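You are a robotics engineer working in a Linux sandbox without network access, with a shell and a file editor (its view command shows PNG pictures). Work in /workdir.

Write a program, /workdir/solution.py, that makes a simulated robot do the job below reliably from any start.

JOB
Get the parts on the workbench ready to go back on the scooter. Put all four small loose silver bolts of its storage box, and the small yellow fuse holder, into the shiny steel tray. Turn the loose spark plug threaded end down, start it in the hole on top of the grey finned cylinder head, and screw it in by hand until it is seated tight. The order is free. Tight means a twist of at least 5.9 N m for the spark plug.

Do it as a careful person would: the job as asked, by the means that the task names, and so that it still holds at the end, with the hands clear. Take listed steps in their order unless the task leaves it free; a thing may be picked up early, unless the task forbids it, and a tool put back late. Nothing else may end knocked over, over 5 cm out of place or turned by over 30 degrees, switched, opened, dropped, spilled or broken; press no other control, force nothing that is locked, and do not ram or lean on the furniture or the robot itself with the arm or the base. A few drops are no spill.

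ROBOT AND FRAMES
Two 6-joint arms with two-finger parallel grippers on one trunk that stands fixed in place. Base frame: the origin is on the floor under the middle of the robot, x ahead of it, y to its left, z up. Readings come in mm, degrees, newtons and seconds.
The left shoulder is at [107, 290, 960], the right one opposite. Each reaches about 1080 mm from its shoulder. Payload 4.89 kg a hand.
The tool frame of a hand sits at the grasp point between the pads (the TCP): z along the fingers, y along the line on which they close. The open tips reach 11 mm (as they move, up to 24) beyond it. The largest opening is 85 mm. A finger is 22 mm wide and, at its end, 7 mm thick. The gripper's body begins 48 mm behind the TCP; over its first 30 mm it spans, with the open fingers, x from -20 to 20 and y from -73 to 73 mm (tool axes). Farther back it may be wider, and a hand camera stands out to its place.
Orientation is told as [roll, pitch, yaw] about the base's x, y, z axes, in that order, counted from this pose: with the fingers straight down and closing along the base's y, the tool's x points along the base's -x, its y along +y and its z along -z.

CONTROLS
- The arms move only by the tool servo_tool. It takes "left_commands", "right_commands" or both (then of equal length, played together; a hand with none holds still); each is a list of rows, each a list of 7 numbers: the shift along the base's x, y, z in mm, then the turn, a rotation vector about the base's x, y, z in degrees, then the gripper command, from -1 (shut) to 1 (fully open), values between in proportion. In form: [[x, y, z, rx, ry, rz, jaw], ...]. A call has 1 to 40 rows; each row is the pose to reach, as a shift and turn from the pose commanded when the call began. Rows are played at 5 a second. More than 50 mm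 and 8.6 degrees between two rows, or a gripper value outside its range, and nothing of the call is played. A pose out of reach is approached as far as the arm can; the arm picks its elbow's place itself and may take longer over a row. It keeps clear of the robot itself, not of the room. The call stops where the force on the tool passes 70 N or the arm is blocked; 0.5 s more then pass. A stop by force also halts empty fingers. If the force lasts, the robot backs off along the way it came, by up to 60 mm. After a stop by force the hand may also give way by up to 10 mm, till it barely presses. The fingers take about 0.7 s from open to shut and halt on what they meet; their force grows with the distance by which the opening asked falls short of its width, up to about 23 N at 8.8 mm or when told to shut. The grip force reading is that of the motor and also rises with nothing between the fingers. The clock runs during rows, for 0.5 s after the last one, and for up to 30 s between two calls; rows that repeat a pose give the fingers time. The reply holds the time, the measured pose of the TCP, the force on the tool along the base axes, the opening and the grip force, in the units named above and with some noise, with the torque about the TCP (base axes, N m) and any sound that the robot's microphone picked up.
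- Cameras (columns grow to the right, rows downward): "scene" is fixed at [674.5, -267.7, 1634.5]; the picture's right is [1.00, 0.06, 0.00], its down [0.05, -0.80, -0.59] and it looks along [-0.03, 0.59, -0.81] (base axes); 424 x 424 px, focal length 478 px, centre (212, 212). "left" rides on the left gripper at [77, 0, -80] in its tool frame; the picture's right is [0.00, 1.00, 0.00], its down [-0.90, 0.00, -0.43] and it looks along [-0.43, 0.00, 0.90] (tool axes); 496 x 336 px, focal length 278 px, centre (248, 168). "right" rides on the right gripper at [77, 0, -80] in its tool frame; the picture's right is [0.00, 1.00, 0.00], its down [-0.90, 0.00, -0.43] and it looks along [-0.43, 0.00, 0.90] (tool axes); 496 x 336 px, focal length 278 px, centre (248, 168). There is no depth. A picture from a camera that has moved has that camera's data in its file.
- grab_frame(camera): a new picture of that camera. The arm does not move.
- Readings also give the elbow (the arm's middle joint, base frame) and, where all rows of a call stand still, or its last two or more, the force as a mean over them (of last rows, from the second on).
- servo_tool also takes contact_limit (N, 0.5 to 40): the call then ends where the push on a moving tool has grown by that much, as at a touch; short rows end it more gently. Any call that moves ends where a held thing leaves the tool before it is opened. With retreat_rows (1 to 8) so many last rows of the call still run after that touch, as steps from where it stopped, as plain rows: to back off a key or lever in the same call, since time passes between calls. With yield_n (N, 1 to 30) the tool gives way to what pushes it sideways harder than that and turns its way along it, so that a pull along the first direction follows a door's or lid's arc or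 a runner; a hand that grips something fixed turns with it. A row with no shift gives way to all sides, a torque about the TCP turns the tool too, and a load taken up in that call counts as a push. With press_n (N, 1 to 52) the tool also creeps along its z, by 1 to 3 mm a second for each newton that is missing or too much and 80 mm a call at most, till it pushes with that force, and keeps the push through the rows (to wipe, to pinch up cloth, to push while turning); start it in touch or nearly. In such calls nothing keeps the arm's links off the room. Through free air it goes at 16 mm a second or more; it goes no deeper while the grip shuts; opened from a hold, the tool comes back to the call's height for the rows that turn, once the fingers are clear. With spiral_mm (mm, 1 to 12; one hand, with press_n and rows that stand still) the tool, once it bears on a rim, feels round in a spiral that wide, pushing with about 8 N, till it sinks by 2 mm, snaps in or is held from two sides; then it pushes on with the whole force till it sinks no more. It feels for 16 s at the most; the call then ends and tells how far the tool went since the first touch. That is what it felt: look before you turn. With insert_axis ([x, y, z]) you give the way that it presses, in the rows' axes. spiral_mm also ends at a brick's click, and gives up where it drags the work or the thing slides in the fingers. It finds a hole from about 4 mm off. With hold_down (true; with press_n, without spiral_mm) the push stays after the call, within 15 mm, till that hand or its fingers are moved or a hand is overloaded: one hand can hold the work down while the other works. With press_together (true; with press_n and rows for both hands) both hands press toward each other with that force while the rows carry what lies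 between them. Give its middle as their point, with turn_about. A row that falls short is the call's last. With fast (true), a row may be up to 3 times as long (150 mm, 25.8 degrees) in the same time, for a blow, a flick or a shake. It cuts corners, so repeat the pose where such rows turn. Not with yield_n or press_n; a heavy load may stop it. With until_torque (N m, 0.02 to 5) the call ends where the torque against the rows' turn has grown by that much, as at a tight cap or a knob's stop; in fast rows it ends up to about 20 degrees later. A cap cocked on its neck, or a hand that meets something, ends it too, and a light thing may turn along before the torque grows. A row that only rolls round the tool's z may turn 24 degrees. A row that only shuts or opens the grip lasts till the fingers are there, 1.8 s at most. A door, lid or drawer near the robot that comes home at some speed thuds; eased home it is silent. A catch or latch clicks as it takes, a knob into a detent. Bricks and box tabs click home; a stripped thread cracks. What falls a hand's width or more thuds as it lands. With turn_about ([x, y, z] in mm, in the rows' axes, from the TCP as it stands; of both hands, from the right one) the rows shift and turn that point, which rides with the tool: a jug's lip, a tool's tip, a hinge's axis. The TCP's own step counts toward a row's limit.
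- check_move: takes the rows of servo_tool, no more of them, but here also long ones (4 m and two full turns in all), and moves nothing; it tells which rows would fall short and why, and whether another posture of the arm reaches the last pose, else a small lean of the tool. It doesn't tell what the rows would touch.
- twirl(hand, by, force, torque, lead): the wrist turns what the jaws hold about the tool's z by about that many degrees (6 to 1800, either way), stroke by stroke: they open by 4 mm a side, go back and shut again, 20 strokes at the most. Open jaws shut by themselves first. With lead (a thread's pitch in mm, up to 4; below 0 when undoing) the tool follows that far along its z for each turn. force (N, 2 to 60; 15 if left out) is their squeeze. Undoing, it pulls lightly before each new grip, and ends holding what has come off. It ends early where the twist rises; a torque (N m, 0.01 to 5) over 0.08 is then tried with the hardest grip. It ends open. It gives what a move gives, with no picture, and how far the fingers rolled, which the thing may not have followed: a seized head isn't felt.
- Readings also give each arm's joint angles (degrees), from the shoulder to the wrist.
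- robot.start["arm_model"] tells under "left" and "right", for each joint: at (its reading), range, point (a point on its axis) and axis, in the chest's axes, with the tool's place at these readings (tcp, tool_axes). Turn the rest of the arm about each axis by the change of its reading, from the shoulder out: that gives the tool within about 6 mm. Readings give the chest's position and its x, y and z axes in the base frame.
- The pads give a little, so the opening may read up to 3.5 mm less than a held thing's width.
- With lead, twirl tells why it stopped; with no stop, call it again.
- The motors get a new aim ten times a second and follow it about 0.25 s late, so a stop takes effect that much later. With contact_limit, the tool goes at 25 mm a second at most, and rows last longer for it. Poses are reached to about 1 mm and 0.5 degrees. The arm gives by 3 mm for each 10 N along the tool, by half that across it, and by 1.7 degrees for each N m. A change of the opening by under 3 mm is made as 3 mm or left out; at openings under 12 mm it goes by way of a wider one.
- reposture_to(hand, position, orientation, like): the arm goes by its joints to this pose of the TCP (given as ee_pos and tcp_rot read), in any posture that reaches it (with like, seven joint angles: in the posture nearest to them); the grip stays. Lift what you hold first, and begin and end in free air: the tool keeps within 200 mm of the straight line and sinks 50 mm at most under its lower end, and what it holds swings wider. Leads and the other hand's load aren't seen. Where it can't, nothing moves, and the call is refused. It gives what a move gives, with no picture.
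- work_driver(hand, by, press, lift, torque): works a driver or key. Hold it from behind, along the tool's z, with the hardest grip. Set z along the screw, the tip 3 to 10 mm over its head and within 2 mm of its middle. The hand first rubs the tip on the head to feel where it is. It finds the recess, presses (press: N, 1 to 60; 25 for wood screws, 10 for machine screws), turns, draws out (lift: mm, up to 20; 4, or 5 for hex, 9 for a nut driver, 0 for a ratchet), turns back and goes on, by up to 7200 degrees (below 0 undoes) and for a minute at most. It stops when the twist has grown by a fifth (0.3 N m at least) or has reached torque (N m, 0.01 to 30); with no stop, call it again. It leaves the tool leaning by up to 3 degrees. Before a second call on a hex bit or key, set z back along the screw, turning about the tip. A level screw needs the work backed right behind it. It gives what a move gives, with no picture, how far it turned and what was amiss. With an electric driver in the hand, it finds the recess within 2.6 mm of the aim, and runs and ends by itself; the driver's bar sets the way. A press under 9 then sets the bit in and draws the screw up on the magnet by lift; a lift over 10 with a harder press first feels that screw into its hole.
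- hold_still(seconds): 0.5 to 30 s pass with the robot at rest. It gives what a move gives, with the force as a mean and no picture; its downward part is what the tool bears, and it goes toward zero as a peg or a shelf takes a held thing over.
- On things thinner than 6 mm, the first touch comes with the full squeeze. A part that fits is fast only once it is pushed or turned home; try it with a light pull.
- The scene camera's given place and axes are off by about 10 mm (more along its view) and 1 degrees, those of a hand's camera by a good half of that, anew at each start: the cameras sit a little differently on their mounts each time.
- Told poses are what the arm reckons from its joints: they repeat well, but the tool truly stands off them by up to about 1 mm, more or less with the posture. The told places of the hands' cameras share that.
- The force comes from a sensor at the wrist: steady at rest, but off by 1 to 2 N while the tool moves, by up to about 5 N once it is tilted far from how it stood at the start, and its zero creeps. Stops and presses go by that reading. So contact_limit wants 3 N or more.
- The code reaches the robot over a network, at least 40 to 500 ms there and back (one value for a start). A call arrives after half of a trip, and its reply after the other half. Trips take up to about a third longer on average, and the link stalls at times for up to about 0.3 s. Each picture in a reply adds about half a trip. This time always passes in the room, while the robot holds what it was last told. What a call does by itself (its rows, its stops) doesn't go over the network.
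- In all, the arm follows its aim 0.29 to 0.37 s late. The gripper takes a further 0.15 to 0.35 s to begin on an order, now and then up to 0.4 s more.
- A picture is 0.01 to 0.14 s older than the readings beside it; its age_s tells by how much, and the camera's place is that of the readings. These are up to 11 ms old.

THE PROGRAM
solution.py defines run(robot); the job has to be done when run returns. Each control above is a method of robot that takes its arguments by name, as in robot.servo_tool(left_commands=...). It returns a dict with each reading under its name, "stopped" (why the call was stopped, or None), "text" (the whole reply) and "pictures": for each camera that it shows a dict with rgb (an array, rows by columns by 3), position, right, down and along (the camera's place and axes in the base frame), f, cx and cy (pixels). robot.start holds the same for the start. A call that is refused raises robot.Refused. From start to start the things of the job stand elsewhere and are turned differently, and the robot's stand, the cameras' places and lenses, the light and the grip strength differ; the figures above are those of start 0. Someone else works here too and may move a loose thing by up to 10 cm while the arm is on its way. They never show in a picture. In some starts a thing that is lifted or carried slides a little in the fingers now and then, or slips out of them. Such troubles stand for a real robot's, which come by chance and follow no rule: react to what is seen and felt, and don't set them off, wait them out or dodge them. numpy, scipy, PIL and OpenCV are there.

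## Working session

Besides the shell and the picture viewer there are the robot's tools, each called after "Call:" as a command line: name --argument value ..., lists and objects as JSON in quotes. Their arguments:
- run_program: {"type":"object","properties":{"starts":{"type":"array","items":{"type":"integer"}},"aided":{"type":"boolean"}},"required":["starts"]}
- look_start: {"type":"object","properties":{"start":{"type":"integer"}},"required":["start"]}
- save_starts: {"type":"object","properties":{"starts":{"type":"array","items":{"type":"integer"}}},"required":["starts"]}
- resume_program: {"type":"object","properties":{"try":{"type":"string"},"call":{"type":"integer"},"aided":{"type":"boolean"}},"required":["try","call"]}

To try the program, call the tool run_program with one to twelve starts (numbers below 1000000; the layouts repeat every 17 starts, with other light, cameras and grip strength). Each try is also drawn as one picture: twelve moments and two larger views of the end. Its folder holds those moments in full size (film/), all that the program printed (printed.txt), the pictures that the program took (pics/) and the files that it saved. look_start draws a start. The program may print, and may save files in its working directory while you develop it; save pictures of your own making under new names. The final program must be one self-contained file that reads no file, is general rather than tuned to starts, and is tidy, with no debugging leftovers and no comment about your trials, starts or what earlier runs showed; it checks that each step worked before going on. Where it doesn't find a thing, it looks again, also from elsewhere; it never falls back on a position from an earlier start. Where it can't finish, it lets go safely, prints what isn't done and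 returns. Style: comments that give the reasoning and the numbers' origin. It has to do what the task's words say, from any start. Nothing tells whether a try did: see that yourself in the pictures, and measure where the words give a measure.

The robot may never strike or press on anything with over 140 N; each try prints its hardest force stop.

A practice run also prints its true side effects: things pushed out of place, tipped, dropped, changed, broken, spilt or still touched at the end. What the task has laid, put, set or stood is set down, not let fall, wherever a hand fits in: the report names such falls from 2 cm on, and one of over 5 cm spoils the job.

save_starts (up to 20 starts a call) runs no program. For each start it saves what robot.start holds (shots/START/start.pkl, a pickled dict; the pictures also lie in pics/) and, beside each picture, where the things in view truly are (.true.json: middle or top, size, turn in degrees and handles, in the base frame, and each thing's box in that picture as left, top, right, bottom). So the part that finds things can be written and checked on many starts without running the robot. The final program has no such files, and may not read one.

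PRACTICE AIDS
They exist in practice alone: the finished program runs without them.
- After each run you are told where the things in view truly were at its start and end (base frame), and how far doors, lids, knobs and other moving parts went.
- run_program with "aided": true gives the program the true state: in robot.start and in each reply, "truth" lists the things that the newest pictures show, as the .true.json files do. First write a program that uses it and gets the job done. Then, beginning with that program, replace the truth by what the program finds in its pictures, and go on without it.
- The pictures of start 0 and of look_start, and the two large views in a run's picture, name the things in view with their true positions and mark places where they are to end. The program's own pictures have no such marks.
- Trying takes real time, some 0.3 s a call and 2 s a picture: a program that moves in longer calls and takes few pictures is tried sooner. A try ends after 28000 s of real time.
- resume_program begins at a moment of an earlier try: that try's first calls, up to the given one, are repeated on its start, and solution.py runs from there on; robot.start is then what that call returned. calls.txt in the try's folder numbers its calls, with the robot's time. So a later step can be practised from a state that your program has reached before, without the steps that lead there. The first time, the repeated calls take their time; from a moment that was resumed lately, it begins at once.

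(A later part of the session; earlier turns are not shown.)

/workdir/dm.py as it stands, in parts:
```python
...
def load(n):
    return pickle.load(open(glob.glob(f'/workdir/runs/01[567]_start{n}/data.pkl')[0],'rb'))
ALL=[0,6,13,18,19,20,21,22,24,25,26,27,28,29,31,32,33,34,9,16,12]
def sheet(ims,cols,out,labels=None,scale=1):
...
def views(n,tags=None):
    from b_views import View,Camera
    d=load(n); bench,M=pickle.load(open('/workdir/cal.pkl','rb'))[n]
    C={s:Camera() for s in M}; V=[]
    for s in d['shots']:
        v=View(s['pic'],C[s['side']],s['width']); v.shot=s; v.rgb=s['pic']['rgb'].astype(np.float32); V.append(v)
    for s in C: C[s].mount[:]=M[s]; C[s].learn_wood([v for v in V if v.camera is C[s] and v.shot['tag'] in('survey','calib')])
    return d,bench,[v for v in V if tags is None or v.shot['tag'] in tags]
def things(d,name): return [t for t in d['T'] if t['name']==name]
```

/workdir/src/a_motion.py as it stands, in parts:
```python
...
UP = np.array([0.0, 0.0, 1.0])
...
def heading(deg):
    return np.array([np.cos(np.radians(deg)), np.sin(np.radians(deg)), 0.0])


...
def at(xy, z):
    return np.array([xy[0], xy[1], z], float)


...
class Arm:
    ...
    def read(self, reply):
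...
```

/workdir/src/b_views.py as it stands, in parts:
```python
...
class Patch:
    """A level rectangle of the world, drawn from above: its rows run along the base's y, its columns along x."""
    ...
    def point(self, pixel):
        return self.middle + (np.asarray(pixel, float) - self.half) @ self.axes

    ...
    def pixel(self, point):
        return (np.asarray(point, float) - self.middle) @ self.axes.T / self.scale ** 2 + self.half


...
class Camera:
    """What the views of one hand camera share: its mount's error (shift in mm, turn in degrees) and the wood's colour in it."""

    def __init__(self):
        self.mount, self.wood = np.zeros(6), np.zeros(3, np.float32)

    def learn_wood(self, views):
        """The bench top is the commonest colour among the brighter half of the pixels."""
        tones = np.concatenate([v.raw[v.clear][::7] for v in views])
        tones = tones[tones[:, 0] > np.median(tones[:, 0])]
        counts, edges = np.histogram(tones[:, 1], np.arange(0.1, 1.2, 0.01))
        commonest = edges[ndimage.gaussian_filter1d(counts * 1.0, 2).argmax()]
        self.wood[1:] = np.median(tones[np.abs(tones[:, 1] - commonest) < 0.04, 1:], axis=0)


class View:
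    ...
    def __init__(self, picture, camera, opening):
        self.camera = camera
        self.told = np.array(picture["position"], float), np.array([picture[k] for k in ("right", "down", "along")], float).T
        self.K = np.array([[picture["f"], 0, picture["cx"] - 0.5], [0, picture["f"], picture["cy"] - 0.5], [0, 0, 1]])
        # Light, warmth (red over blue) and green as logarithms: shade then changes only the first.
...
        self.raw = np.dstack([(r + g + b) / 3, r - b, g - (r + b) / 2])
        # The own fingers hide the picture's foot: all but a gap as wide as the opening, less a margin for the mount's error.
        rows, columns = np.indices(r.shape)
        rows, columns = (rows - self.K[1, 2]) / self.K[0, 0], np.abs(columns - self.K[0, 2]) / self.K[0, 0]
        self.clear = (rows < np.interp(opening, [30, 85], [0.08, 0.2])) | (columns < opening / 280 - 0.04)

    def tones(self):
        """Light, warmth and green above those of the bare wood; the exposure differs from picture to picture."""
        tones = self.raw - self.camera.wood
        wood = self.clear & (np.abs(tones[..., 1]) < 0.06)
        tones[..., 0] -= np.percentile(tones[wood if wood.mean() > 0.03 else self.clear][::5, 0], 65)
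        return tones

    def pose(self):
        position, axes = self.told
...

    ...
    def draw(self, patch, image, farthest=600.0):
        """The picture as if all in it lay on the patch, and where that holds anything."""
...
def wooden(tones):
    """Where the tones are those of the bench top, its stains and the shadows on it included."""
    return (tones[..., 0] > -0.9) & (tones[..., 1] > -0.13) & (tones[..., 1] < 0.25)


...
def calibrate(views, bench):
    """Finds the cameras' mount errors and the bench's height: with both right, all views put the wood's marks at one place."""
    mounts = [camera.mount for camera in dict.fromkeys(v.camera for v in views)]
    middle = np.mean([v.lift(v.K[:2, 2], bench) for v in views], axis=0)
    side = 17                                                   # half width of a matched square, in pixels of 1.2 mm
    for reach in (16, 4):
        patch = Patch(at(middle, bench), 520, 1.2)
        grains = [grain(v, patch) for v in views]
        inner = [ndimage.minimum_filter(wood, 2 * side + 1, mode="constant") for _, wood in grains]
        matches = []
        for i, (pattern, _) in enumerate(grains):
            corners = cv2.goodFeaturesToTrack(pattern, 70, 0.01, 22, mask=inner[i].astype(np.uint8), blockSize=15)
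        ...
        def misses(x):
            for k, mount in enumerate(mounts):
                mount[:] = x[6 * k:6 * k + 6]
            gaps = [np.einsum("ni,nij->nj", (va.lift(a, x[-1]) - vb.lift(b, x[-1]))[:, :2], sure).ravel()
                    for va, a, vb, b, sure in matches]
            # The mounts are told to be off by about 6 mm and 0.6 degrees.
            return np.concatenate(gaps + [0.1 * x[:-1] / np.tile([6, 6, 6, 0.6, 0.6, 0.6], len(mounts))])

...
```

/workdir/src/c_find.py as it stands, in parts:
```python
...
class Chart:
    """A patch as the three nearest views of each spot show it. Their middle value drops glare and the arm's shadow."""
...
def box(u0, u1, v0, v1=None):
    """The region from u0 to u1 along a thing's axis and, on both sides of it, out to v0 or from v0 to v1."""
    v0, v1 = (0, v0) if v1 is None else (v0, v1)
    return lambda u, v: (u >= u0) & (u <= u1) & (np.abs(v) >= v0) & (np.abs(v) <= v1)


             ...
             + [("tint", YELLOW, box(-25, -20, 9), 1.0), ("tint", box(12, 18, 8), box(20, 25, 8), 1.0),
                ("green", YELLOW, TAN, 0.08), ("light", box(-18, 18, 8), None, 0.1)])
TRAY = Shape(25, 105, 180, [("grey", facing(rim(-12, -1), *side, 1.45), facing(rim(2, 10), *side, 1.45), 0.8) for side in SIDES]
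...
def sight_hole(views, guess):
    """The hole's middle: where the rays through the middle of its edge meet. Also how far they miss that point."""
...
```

```bash
cd /workdir && python3 - <<'E'
s=open('src/b_views.py').read()
s=s.replace("its mount's error (shift in mm, turn in degrees) and the wood's colour in it","its errors (shift in mm, turn in degrees, focal length in percent) and the wood's colour")
s=s.replace("self.mount, self.wood = np.zeros(6)","self.errors, self.wood = np.zeros(7)")
s=s.replace("self.camera.mount[:3]","self.camera.errors[:3]").replace("self.camera.mount[3:]","self.camera.errors[3:6]")
s=s.replace('''        self.K = np.array([[picture["f"], 0, picture["cx"] - 0.5], [0, picture["f"], picture["cy"] - 0.5], [0, 0, 1]])
''','''        self.f, self.centre = picture["f"], np.array([picture["cx"], picture["cy"]]) - 0.5
''')
s=s.replace("(rows - self.K[1, 2]) / self.K[0, 0], np.abs(columns - self.K[0, 2]) / self.K[0, 0]","(rows - self.centre[1]) / self.f, np.abs(columns - self.centre[0]) / self.f")
s=s.replace('''    def pose(self):''','''    def lens(self):
        f = self.f * (1 + self.camera.errors[6] / 100)
        return np.array([[f, 0, self.centre[0]], [0, f, self.centre[1]], [0, 0, 1]])

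    def pose(self):''')
s=s.replace("v.K[:2, 2]","v.centre").replace("self.K","self.lens()")
s=s.replace("mounts = [camera.mount for","mounts = [camera.errors for").replace("x[6 * k:6 * k + 6]","x[7 * k:7 * k + 7]").replace("[6, 6, 6, 0.6, 0.6, 0.6]","[6, 6, 6, 0.6, 0.6, 0.6, 2]")
open('src/b_views.py','w').write(s)
s=open('src/c_find.py').read()
s=s.replace('("light", box(-18, 18, 8), None, 0.1)','("light", box(-18, 18, 8), box(-18, 18, 11, 16), 0.15)')
open('src/c_find.py','w').write(s)
E
sed -i 's/C\[s\].mount\[:\]=M\[s\]/C[s].errors[:len(M[s])]=M[s]/' dm.py
cat > t_cal.py <<'E'
from dm import *; from c_find import *
import time
out={}
k=int(sys.argv[1])
for n in ALL[k::2]:
    d,bench,V=views(n); C={v.shot['side']:v.camera for v in V}
    for c in C.values(): c.errors[:]=0
    t=time.time(); r=calibrate([v for v in V if v.shot['tag'] in('survey','calib','box bolt','spark plug','parts tray','fuse holder')],800.); t=time.time()-t
    h=things(d,'cylinder head')[-1]
    p,m=sight_hole([v for v in V if v.shot['tag']=='cylinder head'],at(h['centre'],898)+[2,-2,1])
    print(n,'%.2f'%r[0],r[1:],C['left'].errors[[2,6]],C['right'].errors[[2,6]],'%.1fs'%t,p-at(h['centre'],898),'%.2f'%m,flush=True)
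    out[n]=(r[0],{s:c.errors for s,c in C.items()})
pickle.dump(out,open(f'cal{k}.pkl','wb'))
E
export OMP_NUM_THREADS=1; python3 t_cal.py 0 > v/o1.txt & python3 t_cal.py 1 > v/o2.txt; wait; cat v/o1.txt v/o2.txt
```

```text
0 800.29 (2209, 3098) [ 7.75 -0.06] [3.36 0.21] 32.6s [ 0.05 -0.89 -0.04] 0.28
13 799.71 (4169, 7876) [-9.81 -0.33] [4.69 0.18] 55.5s [-0.82  0.01 -1.06] 0.48
19 800.52 (3892, 6593) [1.87 0.15] [ 2.32 -0.24] 42.7s [-0.12 -0.72  0.2 ] 0.12
21 799.61 (4893, 6992) [3.34 0.01] [1.16 0.01] 48.0s [ 0.06 -0.33 -0.25] 0.03
24 799.78 (3621, 6003) [-14.03  -0.04] [11.41  0.04] 45.7s [-0.26  0.47 -0.48] 0.04
26 800.46 (3463, 5685) [ 1.03 -0.08] [5.63 0.5 ] 39.6s [0.32 0.29 2.14] 0.06
28 800.02 (2908, 4634) [-2.32 -0.13] [-3.93  0.12] 49.0s [ 0.24 -0.   -0.2 ] 0.03
31 799.28 (4196, 7535) [ 0.96 -0.28] [6.13 0.01] 64.3s [-0.14  0.35 -1.7 ] 0.45
33 799.65 (4951, 7076) [-5.11 -0.44] [-7.24  0.14] 48.0s [ 0.04 -0.15  0.25] 0.13
9 800.02 (3699, 5138) [17.06  0.13] [-4.98 -0.11] 33.6s [-0.77 -0.2   0.63] 0.11
12 799.42 (3607, 6371) [-3.42  0.07] [-12.46   0.29] 34.3s [ 0.81 -0.43 -1.05] 0.12
6 799.96 (2485, 6746) [-3.1   0.45] [-10.6   -0.34] 50.9s [ 0.61 -1.04  0.48] 0.17
18 799.66 (5083, 7646) [-4.5  -0.03] [0.86 0.11] 35.9s [-0.6   0.81 -0.23] 0.06
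20 800.00 (5370, 8670) [-2.75  0.1 ] [-1.78  0.14] 38.9s [-0.36  0.46 -1.75] 0.18
22 799.94 (4835, 7352) [10.67 -0.41] [-1.71  0.2 ] 43.0s [ 0.62  0.07 -0.2 ] 0.26
25 799.93 (3658, 6822) [4.84 0.03] [-6.27 -0.04] 48.1s [ 0.03 -0.26  0.08] 0.01
27 799.63 (4891, 8465) [-18.09  -0.13] [6.79 0.32] 58.9s [-0.06  0.35 -2.46] 0.41
29 800.20 (3661, 6028) [15.5  0. ] [3.56 0.12] 40.8s [0.92 0.12 0.3 ] 0.04
32 800.19 (4460, 6513) [-4.56  0.01] [15.64  0.46] 43.5s [ 0.17 -0.82 -0.54] 0.19
34 800.49 (2129, 3265) [ 0.34 -0.01] [-7.97  1.52] 36.2s [-0.18  0.1   0.49] 0.22
16 800.66 (3533, 5999) [-5.72  0.03] [6.55 0.26] 50.9s [0.46 0.68 0.15] 0.13
```

```bash
cd /workdir && python3 - <<'E'
import pickle
s=open('src/b_views.py').read()
s=s.replace("its errors (shift in mm, turn in degrees, focal length in percent) and the wood's colour","its mount's error (shift in mm, turn in degrees) and the wood's colour")
s=s.replace("self.errors, self.wood = np.zeros(7)","self.mount, self.wood = np.zeros(6)")
s=s.replace("self.camera.errors[:3]","self.camera.mount[:3]").replace("self.camera.errors[3:6]","self.camera.mount[3:]")
s=s.replace('''        self.f, self.centre = picture["f"], np.array([picture["cx"], picture["cy"]]) - 0.5
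''','''        self.K = np.array([[picture["f"], 0, picture["cx"] - 0.5], [0, picture["f"], picture["cy"] - 0.5], [0, 0, 1]])
''')
s=s.replace("(rows - self.centre[1]) / self.f, np.abs(columns - self.centre[0]) / self.f","(rows - self.K[1, 2]) / self.K[0, 0], np.abs(columns - self.K[0, 2]) / self.K[0, 0]")
a=s.index("    def lens(self):"); b=s.index("    def pose(self):"); s=s[:a]+s[b:]
s=s.replace("v.centre","v.K[:2, 2]").replace("self.lens()","self.K")
s=s.replace("mounts = [camera.errors for","mounts = [camera.mount for").replace("x[7 * k:7 * k + 7]","x[6 * k:6 * k + 6]").replace("[6, 6, 6, 0.6, 0.6, 0.6, 2]","[6, 6, 6, 0.6, 0.6, 0.6]")
open('src/b_views.py','w').write(s)
o={**pickle.load(open('cal0.pkl','rb')),**pickle.load(open('cal1.pkl','rb'))}
pickle.dump({n:(b,{k:v[:6] for k,v in M.items()}) for n,(b,M) in o.items()},open('cal.pkl','wb'))
E
sed -i 's/C\[s\].errors\[:len(M\[s\])\]=M\[s\]/C[s].mount[:]=M[s]/' dm.py
cat > src/d_room.py <<'E'
from c_find import *


def block(x, y, z, step):
    """Points that fill a box, at most step apart."""
    spans = [np.linspace(low, high, int(np.ceil((high - low) / step)) + 1) for low, high in (x, y, z)]
    return np.stack(np.meshgrid(*spans), axis=-1).reshape(-1, 3)


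def tip_length(opening):
    """How far the finger tips reach beyond the TCP: they swing forward on an arc as they shut."""
    return np.interp(opening, [0, 30, 60, 85], [24.5, 23.5, 19, 11])


def hand_points(opening):
    """Points on the gripper, its camera and the wrist, in tool axes."""
    tip, gap = tip_length(opening), opening / 2
    # Each slice of a finger: how far behind the tip, half its width, its outer side.
    slices = (0, 11, gap + 7), (10, 11, gap + 9), (22, 11, gap + 16), (36, 14, gap + 25), (55, 20, 50 + gap / 2), (85, 20, 73)
    finger = np.vstack([block((-half, half), (gap, outer), (tip - back,) * 2, 8 + back / 4) for back, half, outer in slices])
    camera = block((52, 102), (-27, 27), (-105, -55), 26)
    wrist = [radius * heading(angle) + z * UP for z, radius in ((-90, 42), (-150, 45), (-210, 60), (-280, 75)) for angle in range(0, 360, 30)]
    return np.vstack([finger, finger * [1, -1, 1], camera, wrist])


class Room:
    """How high things stand on the bench. A place is empty wherever a camera sees bare wood behind it."""

    LEVELS = np.array([1, 8, 16, 24, 32, 44, 58, 72, 86, 102, 125, 150, 190, 240])

    def __init__(self, views, patch):
        self.patch, self.bench = patch, patch.middle[2]
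        self.xy = patch.points()[..., :2]
        woods = [wooden(view.tones()).astype(np.float32) for view in views]
        self.height = np.zeros(patch.size[::-1])
        standing = None
        for level, above in zip(self.LEVELS, np.r_[self.LEVELS[1:], 260]):
            layer = Patch(at(patch.middle, self.bench + level), patch.half * patch.scale, patch.scale)
            drawn = [view.draw(layer, wood, farthest=700) for view, wood in zip(views, woods)]
            shown, bare = sum(ok * 1 for _, ok in drawn), sum(ok * (wood > 0.5) for wood, ok in drawn)
            # Metal may mirror the wood in one view, so a third of them, or three, have to agree.
            empty = (bare >= np.clip(shown / 3, 1, 3))
            if standing is None:
                self.top = self.outline(Chart(views, layer))
                standing = ndimage.binary_opening(~empty & (shown > 0) & self.top, np.ones((2, 2)))
            standing &= ~empty
            self.height[standing] = above
        self.update()

    @staticmethod
    def outline(chart):
        """The bench top: the hull of the large stretches of well lit wood. The floor may be as brown, but is darker."""
        labels, _ = ndimage.label(ndimage.binary_opening(chart.seen & wooden(chart.tones) & (chart.light > -0.4), iterations=2))
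        largest = labels == np.bincount(labels[labels > 0]).argmax()
        hull = cv2.convexHull(np.argwhere(largest)[:, ::-1].astype(np.int32))
        return ndimage.binary_erosion(cv2.fillConvexPoly(np.zeros(largest.shape, np.uint8), hull, 1), iterations=2)

    def region(self, point, yaw, region):
        offset = self.xy - point[:2]
        return region(offset @ heading(yaw)[:2], offset @ heading(yaw + 90)[:2])

    def add(self, point, yaw, region, height):
        self.height = np.maximum(self.height, height * self.region(point, yaw, region))
        self.update()

    def remove(self, point, yaw, region):
        self.height[self.region(point, yaw, region) & (self.height <= 32)] = 0
        self.update()

    def update(self):
        """For each level: the way from each cell to the nearest thing that is higher, below 0 inside it."""
        distance = lambda free: cv2.distanceTransform(free.astype(np.uint8), cv2.DIST_L2, 5)
        self.ways = np.array([np.minimum(distance(self.height <= level) - distance(self.height > level), 99) for level in np.r_[self.LEVELS, 260]])
        self.ways = (self.ways - 0.5) * self.patch.scale

    def clearance(self, points, p, R):
        """The least sideways room round points that are given in tool axes, with the tool at a pose."""
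        points = p + points @ R.T
        column, row = np.clip(np.round(self.patch.pixel(points)).astype(int), 0, np.subtract(self.patch.size, 1)).T
        level = np.maximum(np.searchsorted(np.r_[self.LEVELS, 260], points[:, 2] - self.bench, side="right") - 1, 0)
        return float(self.ways[level, row, column].min())
E
cat > t_r.py <<'E'
from dm import *; from d_room import *
import time
ims=[]
for n in (0,24,27,16,6,18):
    d,bench,V=views(n,('survey','calib')); t=time.time()
    R=Room(V,Patch([630,70,bench],(480,650),3)); print(time.time()-t)
    im=cv2.applyColorMap((np.sqrt(R.height/260)*255).astype(np.uint8),cv2.COLORMAP_JET)[...,::-1].copy(); im[~R.top]=0
    ims.append(im[::-1])
sheet(ims,3,'v/a.png',scale=1.6)
E
python3 t_r.py
```

```text
0.9499382972717285
0.9159576892852783
0.9080460071563721
0.960005521774292
0.937138557434082
0.8220198154449463
```

View /workdir/v/a.png

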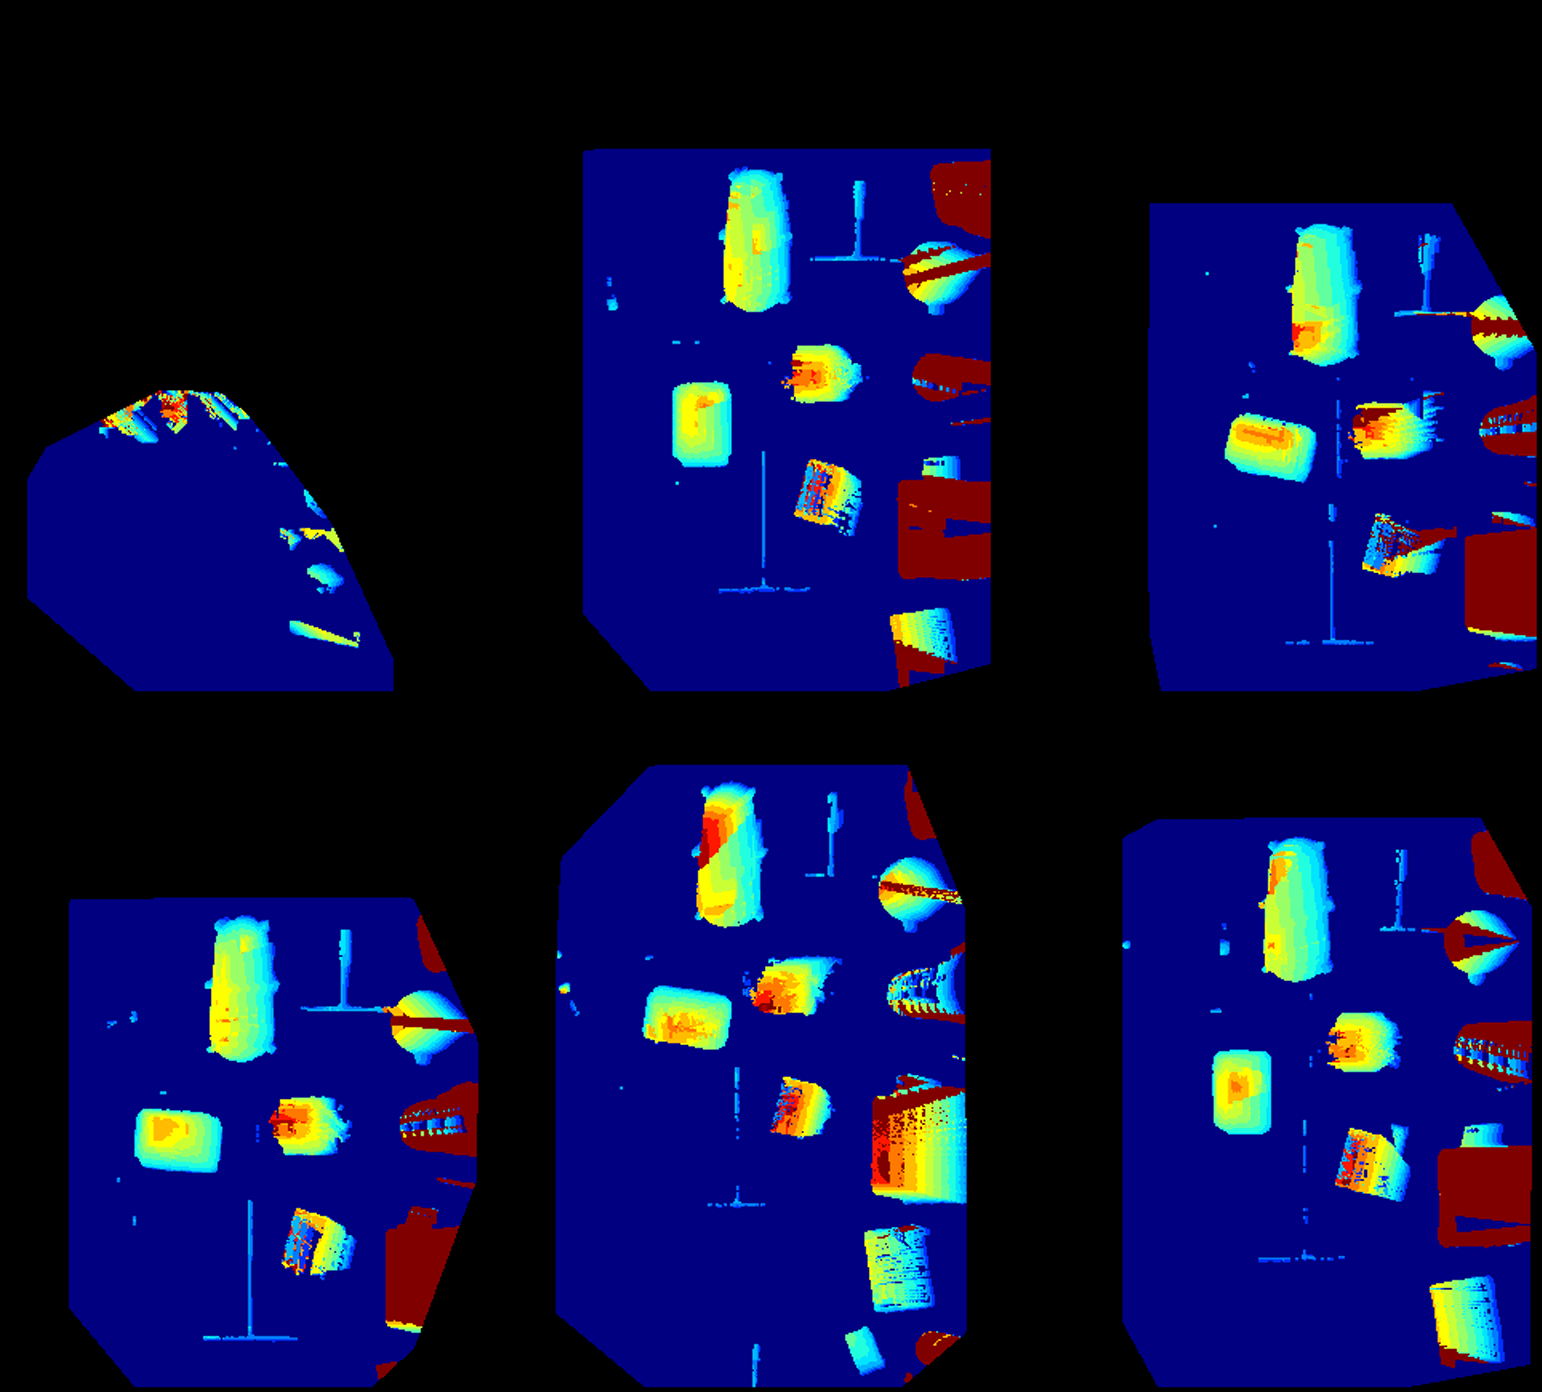

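```bash
cd /workdir; ls; wc -l src/*.py; cat src/a_motion.py
```

```text
__pycache__
cal.pkl
cal0.pkl
cal1.pkl
dev.py
dm.py
mont.py
pics
runs
shots
solution.py
src
start0
t_b.py
t_bolt.py
t_cal.py
t_f.py
t_h.py
t_mos.py
t_r.py
v
  168 src/a_motion.py
  152 src/b_views.py
  192 src/c_find.py
   81 src/d_room.py
  593 total
import numpy as np
import cv2
from scipy import ndimage, optimize
from scipy.spatial.transform import Rotation

UP = np.array([0.0, 0.0, 1.0])
TOOL_DOWN = np.diag([-1.0, 1.0, -1.0])      # the tool's axes at roll, pitch, yaw = 0


class Trouble(Exception):
    """A step did not work; the message says what was seen or felt."""


def unit(v):
    return np.asarray(v, float) / np.linalg.norm(v)


def turn(rotvec):
    """Rotation matrix of a rotation vector in degrees."""
    return cv2.Rodrigues(np.radians(np.asarray(rotvec, float)))[0]


def rotvec(R):
    return Rotation.from_matrix(R).as_rotvec(degrees=True)


def heading(deg):
    return np.array([np.cos(np.radians(deg)), np.sin(np.radians(deg)), 0.0])


def bearing(v):
    return float(np.degrees(np.arctan2(v[1], v[0])))


def wrap(deg, period=360.0):
    return (deg + period / 2) % period - period / 2


def at(xy, z):
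    return np.array([xy[0], xy[1], z], float)


def attitude(yaw, lean=(0.0, 0.0, 0.0)):
    """Tool axes: fingers down and turned by yaw, then swung toward the level vector lean by its length in degrees."""
    return turn(np.cross(lean, UP)) @ turn(yaw * UP) @ TOOL_DOWN


def yaw_and_lean(R):
    """The inverse of attitude."""
    level = at(R[:, 2], 0)
    lean = level / max(np.linalg.norm(level), 1e-9) * np.degrees(np.arccos(np.clip(-R[2, 2], -1, 1)))
    return bearing(-(turn(np.cross(lean, UP)).T @ R)[:, 0]), lean


class Chain:
    """An arm's kinematics from robot.start["arm_model"], to plan within reach and joint limits."""

    def __init__(self, start, side):
        model = start["arm_model"][side]
        chest, axes = np.array(start["chest position"]), np.array(start["chest axes"]).T
        self.used = [i for i, (low, high) in enumerate(model["range"]) if high > low]
        self.q0 = np.array(model["at"])[self.used]
        self.points = np.array(model["point"])[self.used] @ axes.T + chest
        self.axes = np.array([unit(a) for a in np.array(model["axis"])[self.used] @ axes.T])
        self.tcp, self.tool = axes @ model["tcp"] + chest, axes @ np.array(model["tool_axes"]).T
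        self.base = self.points[0]
        # Stay 4 degrees off all stops, and well off the stretched elbow and the flat wrist, where the arm loses a direction.
        self.low, self.high = (np.array(model["range"])[self.used] + [4, -4]).T
        self.low[2] = 14
        self.low[4], self.high[4] = 20, 160

    def forward(self, q):
        R, t, points, axes = np.eye(3), np.zeros(3), [], []
        for point, axis, change in zip(self.points, self.axes, q - self.q0):
            points.append(R @ point + t)
            axes.append(R @ axis)
            R = R @ turn(axis * change)
            t = points[-1] - R @ point
        return R @ self.tcp + t, R @ self.tool, np.array(points), np.array(axes)

    def follow(self, q, poses):
        """Joint angles at the end of a row of near poses, or None if it leaves the arm's range."""
        for p, R in poses:
            for _ in range(12):
                tcp, tool, points, axes = self.forward(q)
                miss = np.r_[p - tcp, 200 * cv2.Rodrigues(R @ tool.T)[0].ravel()]    # 200 mm weighs a radian
                if np.abs(miss).max() < 0.5:
                    break
                J = np.vstack([np.cross(axes, tcp - points).T, 200 * axes.T])
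                q = q + np.clip(np.degrees(np.linalg.solve(J.T @ J + 25 * np.eye(6), J.T @ miss)), -20, 20)
            else:
                return None
            if (q < self.low).any() or (q > self.high).any():
                return None
        return q

    def route(self, q, start, goal, step=45.0):
        """Poses of a straight move, with the wrist going round the way its stops allow; and the last joint angles."""
        (p0, R0), (p1, R1) = start, goal
        (yaw0, lean0), (yaw1, lean1) = yaw_and_lean(R0), yaw_and_lean(R1)
        short = wrap(yaw1 - yaw0)
        for spin in (short, short - np.copysign(360, short)):
            swing = np.linalg.norm(lean1 - lean0)
            # Rows may be 50 mm and 8.6 degrees apart.
            n = int(np.ceil(max(np.linalg.norm(p1 - p0) / step, (abs(spin) + swing) / 8, 1)))
            poses = [(p0 + (p1 - p0) * s, attitude(yaw0 + spin * s, lean0 + (lean1 - lean0) * s))
                     for s in np.arange(1, n + 1) / n]
            end = self.follow(q, poses)
            if end is not None:
                return poses, end
        return None, None


class Arm:
    """One arm with its gripper, force sensor and camera."""

    def __init__(self, robot, side):
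        self.robot, self.side = robot, side
        self.chain = Chain(robot.start, side)
        self.jaw = 1.0
        self.read(robot.start)

    def read(self, reply):
        get = lambda name: reply[f"{self.side}_{name}"]
        self.p = np.array(get("ee_pos"), float)
        self.R = Rotation.from_euler("xyz", get("tcp_rot"), degrees=True).as_matrix() @ TOOL_DOWN
        self.q = np.array(get("joint angles"), float)[self.chain.used]
        self.force, self.moment = np.array(get("ft_force"), float), np.array(get("moment"), float)
        self.width = float(get("grip_width"))
        self.stopped = reply["stopped"]
        self.reply = reply

    def play(self, rows, **options):
        """Plays rows of shift and turn with the present jaw command; tells why they were stopped, if so."""
        rows = [[float(v) for v in row] + [self.jaw] for row in rows]
        self.read(self.robot.servo_tool(**{f"{self.side}_commands": rows}, **options))
        return self.stopped

    def set_jaw(self, opening):
        self.jaw = float(np.clip(opening / 42.5 - 1, -1, 1))

    def grip(self, opening):
        self.set_jaw(opening)
        self.play([np.zeros(6)])
        return self.width

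    def reaches(self, *poses):
        """Whether the arm can go through these poses, one after the other, from where it is."""
        q, here = self.q, (self.p, self.R)
        for pose in poses:
            q, here = self.chain.route(q, here, pose, step=100)[1], pose
            if q is None:
                return False
        return True

    def move(self, p, R=None, step=45.0, **options):
        p, R = np.asarray(p, float), self.R if R is None else R
        poses = self.chain.route(self.q, (self.p, self.R), (p, R), step)[0]
        if poses is None:
            raise Trouble(f"the {self.side} arm does not reach {np.round(p)}")
        while poses:
            # A call takes 40 rows, and its rotation vectors are unique only below half a turn.
            turns = [rotvec(Rk @ self.R.T) for _, Rk in poses[:40]]
            n = next((k for k, t in enumerate(turns) if np.linalg.norm(t) > 165), len(turns))
            if self.play([np.r_[pk - self.p, t] for (pk, _), t in zip(poses[:n], turns)], **options):
                return self.stopped
            poses = poses[n:]
        return None
```

```bash
cd /workdir; cat src/b_views.py
```

```text
from a_motion import *


class Patch:
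    """A level rectangle of the world, drawn from above: its rows run along the base's y, its columns along x."""

    def __init__(self, middle, half, scale, yaw=0.0):
        self.middle, self.scale = np.asarray(middle, float), scale
        self.half = np.round(np.broadcast_to(half, 2) / scale).astype(int)
        self.size = tuple(int(n) for n in 2 * self.half + 1)
        self.axes = np.array([heading(yaw), heading(yaw + 90)]) * scale

    def point(self, pixel):
        return self.middle + (np.asarray(pixel, float) - self.half) @ self.axes

    def points(self):
        return self.point(np.dstack(np.meshgrid(*map(np.arange, self.size))))

    def pixel(self, point):
        return (np.asarray(point, float) - self.middle) @ self.axes.T / self.scale ** 2 + self.half


def blur(image, sigma):
    return cv2.GaussianBlur(np.asarray(image, np.float32), (0, 0), sigma)


class Camera:
    """What the views of one hand camera share: its mount's error (shift in mm, turn in degrees) and the wood's colour."""

    def __init__(self):
        self.mount, self.wood = np.zeros(6), np.zeros(3, np.float32)

    def learn_wood(self, views):
        """The bench top is the commonest colour among the brighter half of the pixels."""
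        tones = np.concatenate([v.raw[v.clear][::7] for v in views])
        tones = tones[tones[:, 0] > np.median(tones[:, 0])]
        counts, edges = np.histogram(tones[:, 1], np.arange(0.1, 1.2, 0.01))
        commonest = edges[ndimage.gaussian_filter1d(counts * 1.0, 2).argmax()]
        self.wood[1:] = np.median(tones[np.abs(tones[:, 1] - commonest) < 0.04, 1:], axis=0)


class View:
    """One picture of a hand camera."""

    def __init__(self, picture, camera, opening):
        self.camera = camera
        self.told = np.array(picture["position"], float), np.array([picture[k] for k in ("right", "down", "along")], float).T
        self.K = np.array([[picture["f"], 0, picture["cx"] - 0.5], [0, picture["f"], picture["cy"] - 0.5], [0, 0, 1]])
        # Light, warmth (red over blue) and green as logarithms: shade then changes only the first.
        r, g, b = np.moveaxis(np.log(blur(picture["rgb"], 0.7) + 3), -1, 0)
        self.raw = np.dstack([(r + g + b) / 3, r - b, g - (r + b) / 2])
        # The own fingers hide the picture's foot: all but a gap as wide as the opening, less a margin for the mount's error.
        rows, columns = np.indices(r.shape)
        rows, columns = (rows - self.K[1, 2]) / self.K[0, 0], np.abs(columns - self.K[0, 2]) / self.K[0, 0]
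        self.clear = (rows < np.interp(opening, [30, 85], [0.08, 0.2])) | (columns < opening / 280 - 0.04)

    def tones(self):
        """Light, warmth and green above those of the bare wood; the exposure differs from picture to picture."""
        tones = self.raw - self.camera.wood
        wood = self.clear & (np.abs(tones[..., 1]) < 0.06)
        tones[..., 0] -= np.percentile(tones[wood if wood.mean() > 0.03 else self.clear][::5, 0], 65)
        return tones

    def pose(self):
        position, axes = self.told
        return position + axes @ self.camera.mount[:3], axes @ turn(self.camera.mount[3:])

    def project(self, points):
        position, axes = self.pose()
        seen = (np.asarray(points, float) - position) @ axes @ self.K.T
        return seen[..., :2] / np.maximum(seen[..., 2:], 1e-6)

    def rays(self, pixels):
        pixels = np.asarray(pixels, float)
        return np.concatenate([pixels, np.ones_like(pixels[..., :1])], -1) @ np.linalg.inv(self.K).T @ self.pose()[1].T

    def lift(self, pixels, z):
        """Where the pixels' rays meet the level z."""
        position, rays = self.pose()[0], self.rays(pixels)
        return position + rays * ((z - position[2]) / rays[..., 2])[..., None]

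    def draw(self, patch, image, farthest=600.0):
        """The picture as if all in it lay on the patch, and where that holds anything."""
        position, axes = self.pose()
        plane = axes.T @ np.column_stack([*patch.axes, patch.point((0, 0)) - position])
        warp = lambda im, how: cv2.warpPerspective(im, self.K @ plane, patch.size, flags=how | cv2.WARP_INVERSE_MAP)
        depth = np.add.outer(plane[2, 1] * np.arange(patch.size[1]), plane[2, 0] * np.arange(patch.size[0])) + plane[2, 2]
        shown = (warp(self.clear.astype(np.uint8), cv2.INTER_NEAREST) > 0) & (depth > 20) & (depth < farthest)
        return warp(image, cv2.INTER_LINEAR), ndimage.binary_erosion(shown)


def wooden(tones):
    """Where the tones are those of the bench top, its stains and the shadows on it included."""
    return (tones[..., 0] > -0.9) & (tones[..., 1] > -0.13) & (tones[..., 1] < 0.25)


def grain(view, patch):
    """The fine pattern of the bench top without the shadows, and where it is bare wood."""
    tones, shown = view.draw(patch, view.tones(), farthest=520)
    wood = shown & wooden(blur(tones, 1.5) * [1, 0.8, 1])
    weight = wood.astype(np.float32)
    mean = lambda sigma: blur(tones[..., 0] * weight, sigma) / (blur(weight, sigma) + 1e-3)
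    return (mean(0.6) - mean(5)) * weight, wood


def calibrate(views, bench):
    """Finds the cameras' mount errors and the bench's height: with both right, all views put the wood's marks at one place."""
    mounts = [camera.mount for camera in dict.fromkeys(v.camera for v in views)]
    middle = np.mean([v.lift(v.K[:2, 2], bench) for v in views], axis=0)
    side = 17                                                   # half width of a matched square, in pixels of 1.2 mm
    for reach in (16, 4):
        patch = Patch(at(middle, bench), 520, 1.2)
        grains = [grain(v, patch) for v in views]
        inner = [ndimage.minimum_filter(wood, 2 * side + 1, mode="constant") for _, wood in grains]
        matches = []
        for i, (pattern, _) in enumerate(grains):
            corners = cv2.goodFeaturesToTrack(pattern, 70, 0.01, 22, mask=inner[i].astype(np.uint8), blockSize=15)
            for j in range(len(views)):
                found = []
                for x, y in corners[:, 0].astype(int) if corners is not None and j != i else ():
                    wide = side + reach
                    around = grains[j][0][max(y - wide, 0):y + wide + 1, max(x - wide, 0):x + wide + 1]
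                    if not inner[j][y, x] or around.shape != (2 * wide + 1,) * 2:
                        continue
                    fit = cv2.matchTemplate(around, pattern[y - side:y + side + 1, x - side:x + side + 1], cv2.TM_CCOEFF_NORMED)
                    v, u = np.unravel_index(fit.argmax(), fit.shape)
                    if fit[v, u] < 0.6 or min(u, v) < 1 or max(u, v) >= 2 * reach:
                        continue
                    # The peak's curvature gives its exact place and tells how sure that is: less so along the grain.
                    f = fit[v - 1:v + 2, u - 1:u + 2]
                    mixed = (f[0, 2] + f[2, 0] - f[0, 0] - f[2, 2]) / 4
                    bend = np.array([[2 * f[1, 1] - f[1, 0] - f[1, 2], mixed], [mixed, 2 * f[1, 1] - f[0, 1] - f[2, 1]]], float)
                    if np.linalg.eigvalsh(bend)[0] > 0.002:
                        shift = np.array([u, v]) - reach + np.linalg.solve(bend, [f[1, 2] - f[1, 0], f[2, 1] - f[0, 1]]) / 2
                        found.append(((x, y), (x, y) + shift, np.linalg.cholesky(bend / (1.05 - f[1, 1]))))
                if found:
                    a, b, sure = map(np.array, zip(*found))
                    matches.append((views[i], views[i].project(patch.point(a)), views[j], views[j].project(patch.point(b)), sure))

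        def misses(x):
            for k, mount in enumerate(mounts):
                mount[:] = x[6 * k:6 * k + 6]
            gaps = [np.einsum("ni,nij->nj", (va.lift(a, x[-1]) - vb.lift(b, x[-1]))[:, :2], sure).ravel()
                    for va, a, vb, b, sure in matches]
            # The mounts are told to be off by about 6 mm and 0.6 degrees.
            return np.concatenate(gaps + [0.1 * x[:-1] / np.tile([6, 6, 6, 0.6, 0.6, 0.6], len(mounts))])

        x = np.r_[np.concatenate(mounts), bench]
        for scale in (2.0, 0.3) if reach > 4 else (0.2,):
            x = optimize.least_squares(misses, x, loss="cauchy", f_scale=scale, x_scale="jac", max_nfev=15).x
        bench, gaps = x[-1], np.abs(misses(x))
    return bench, int((gaps < 0.3).sum() // 2), len(gaps) // 2
```

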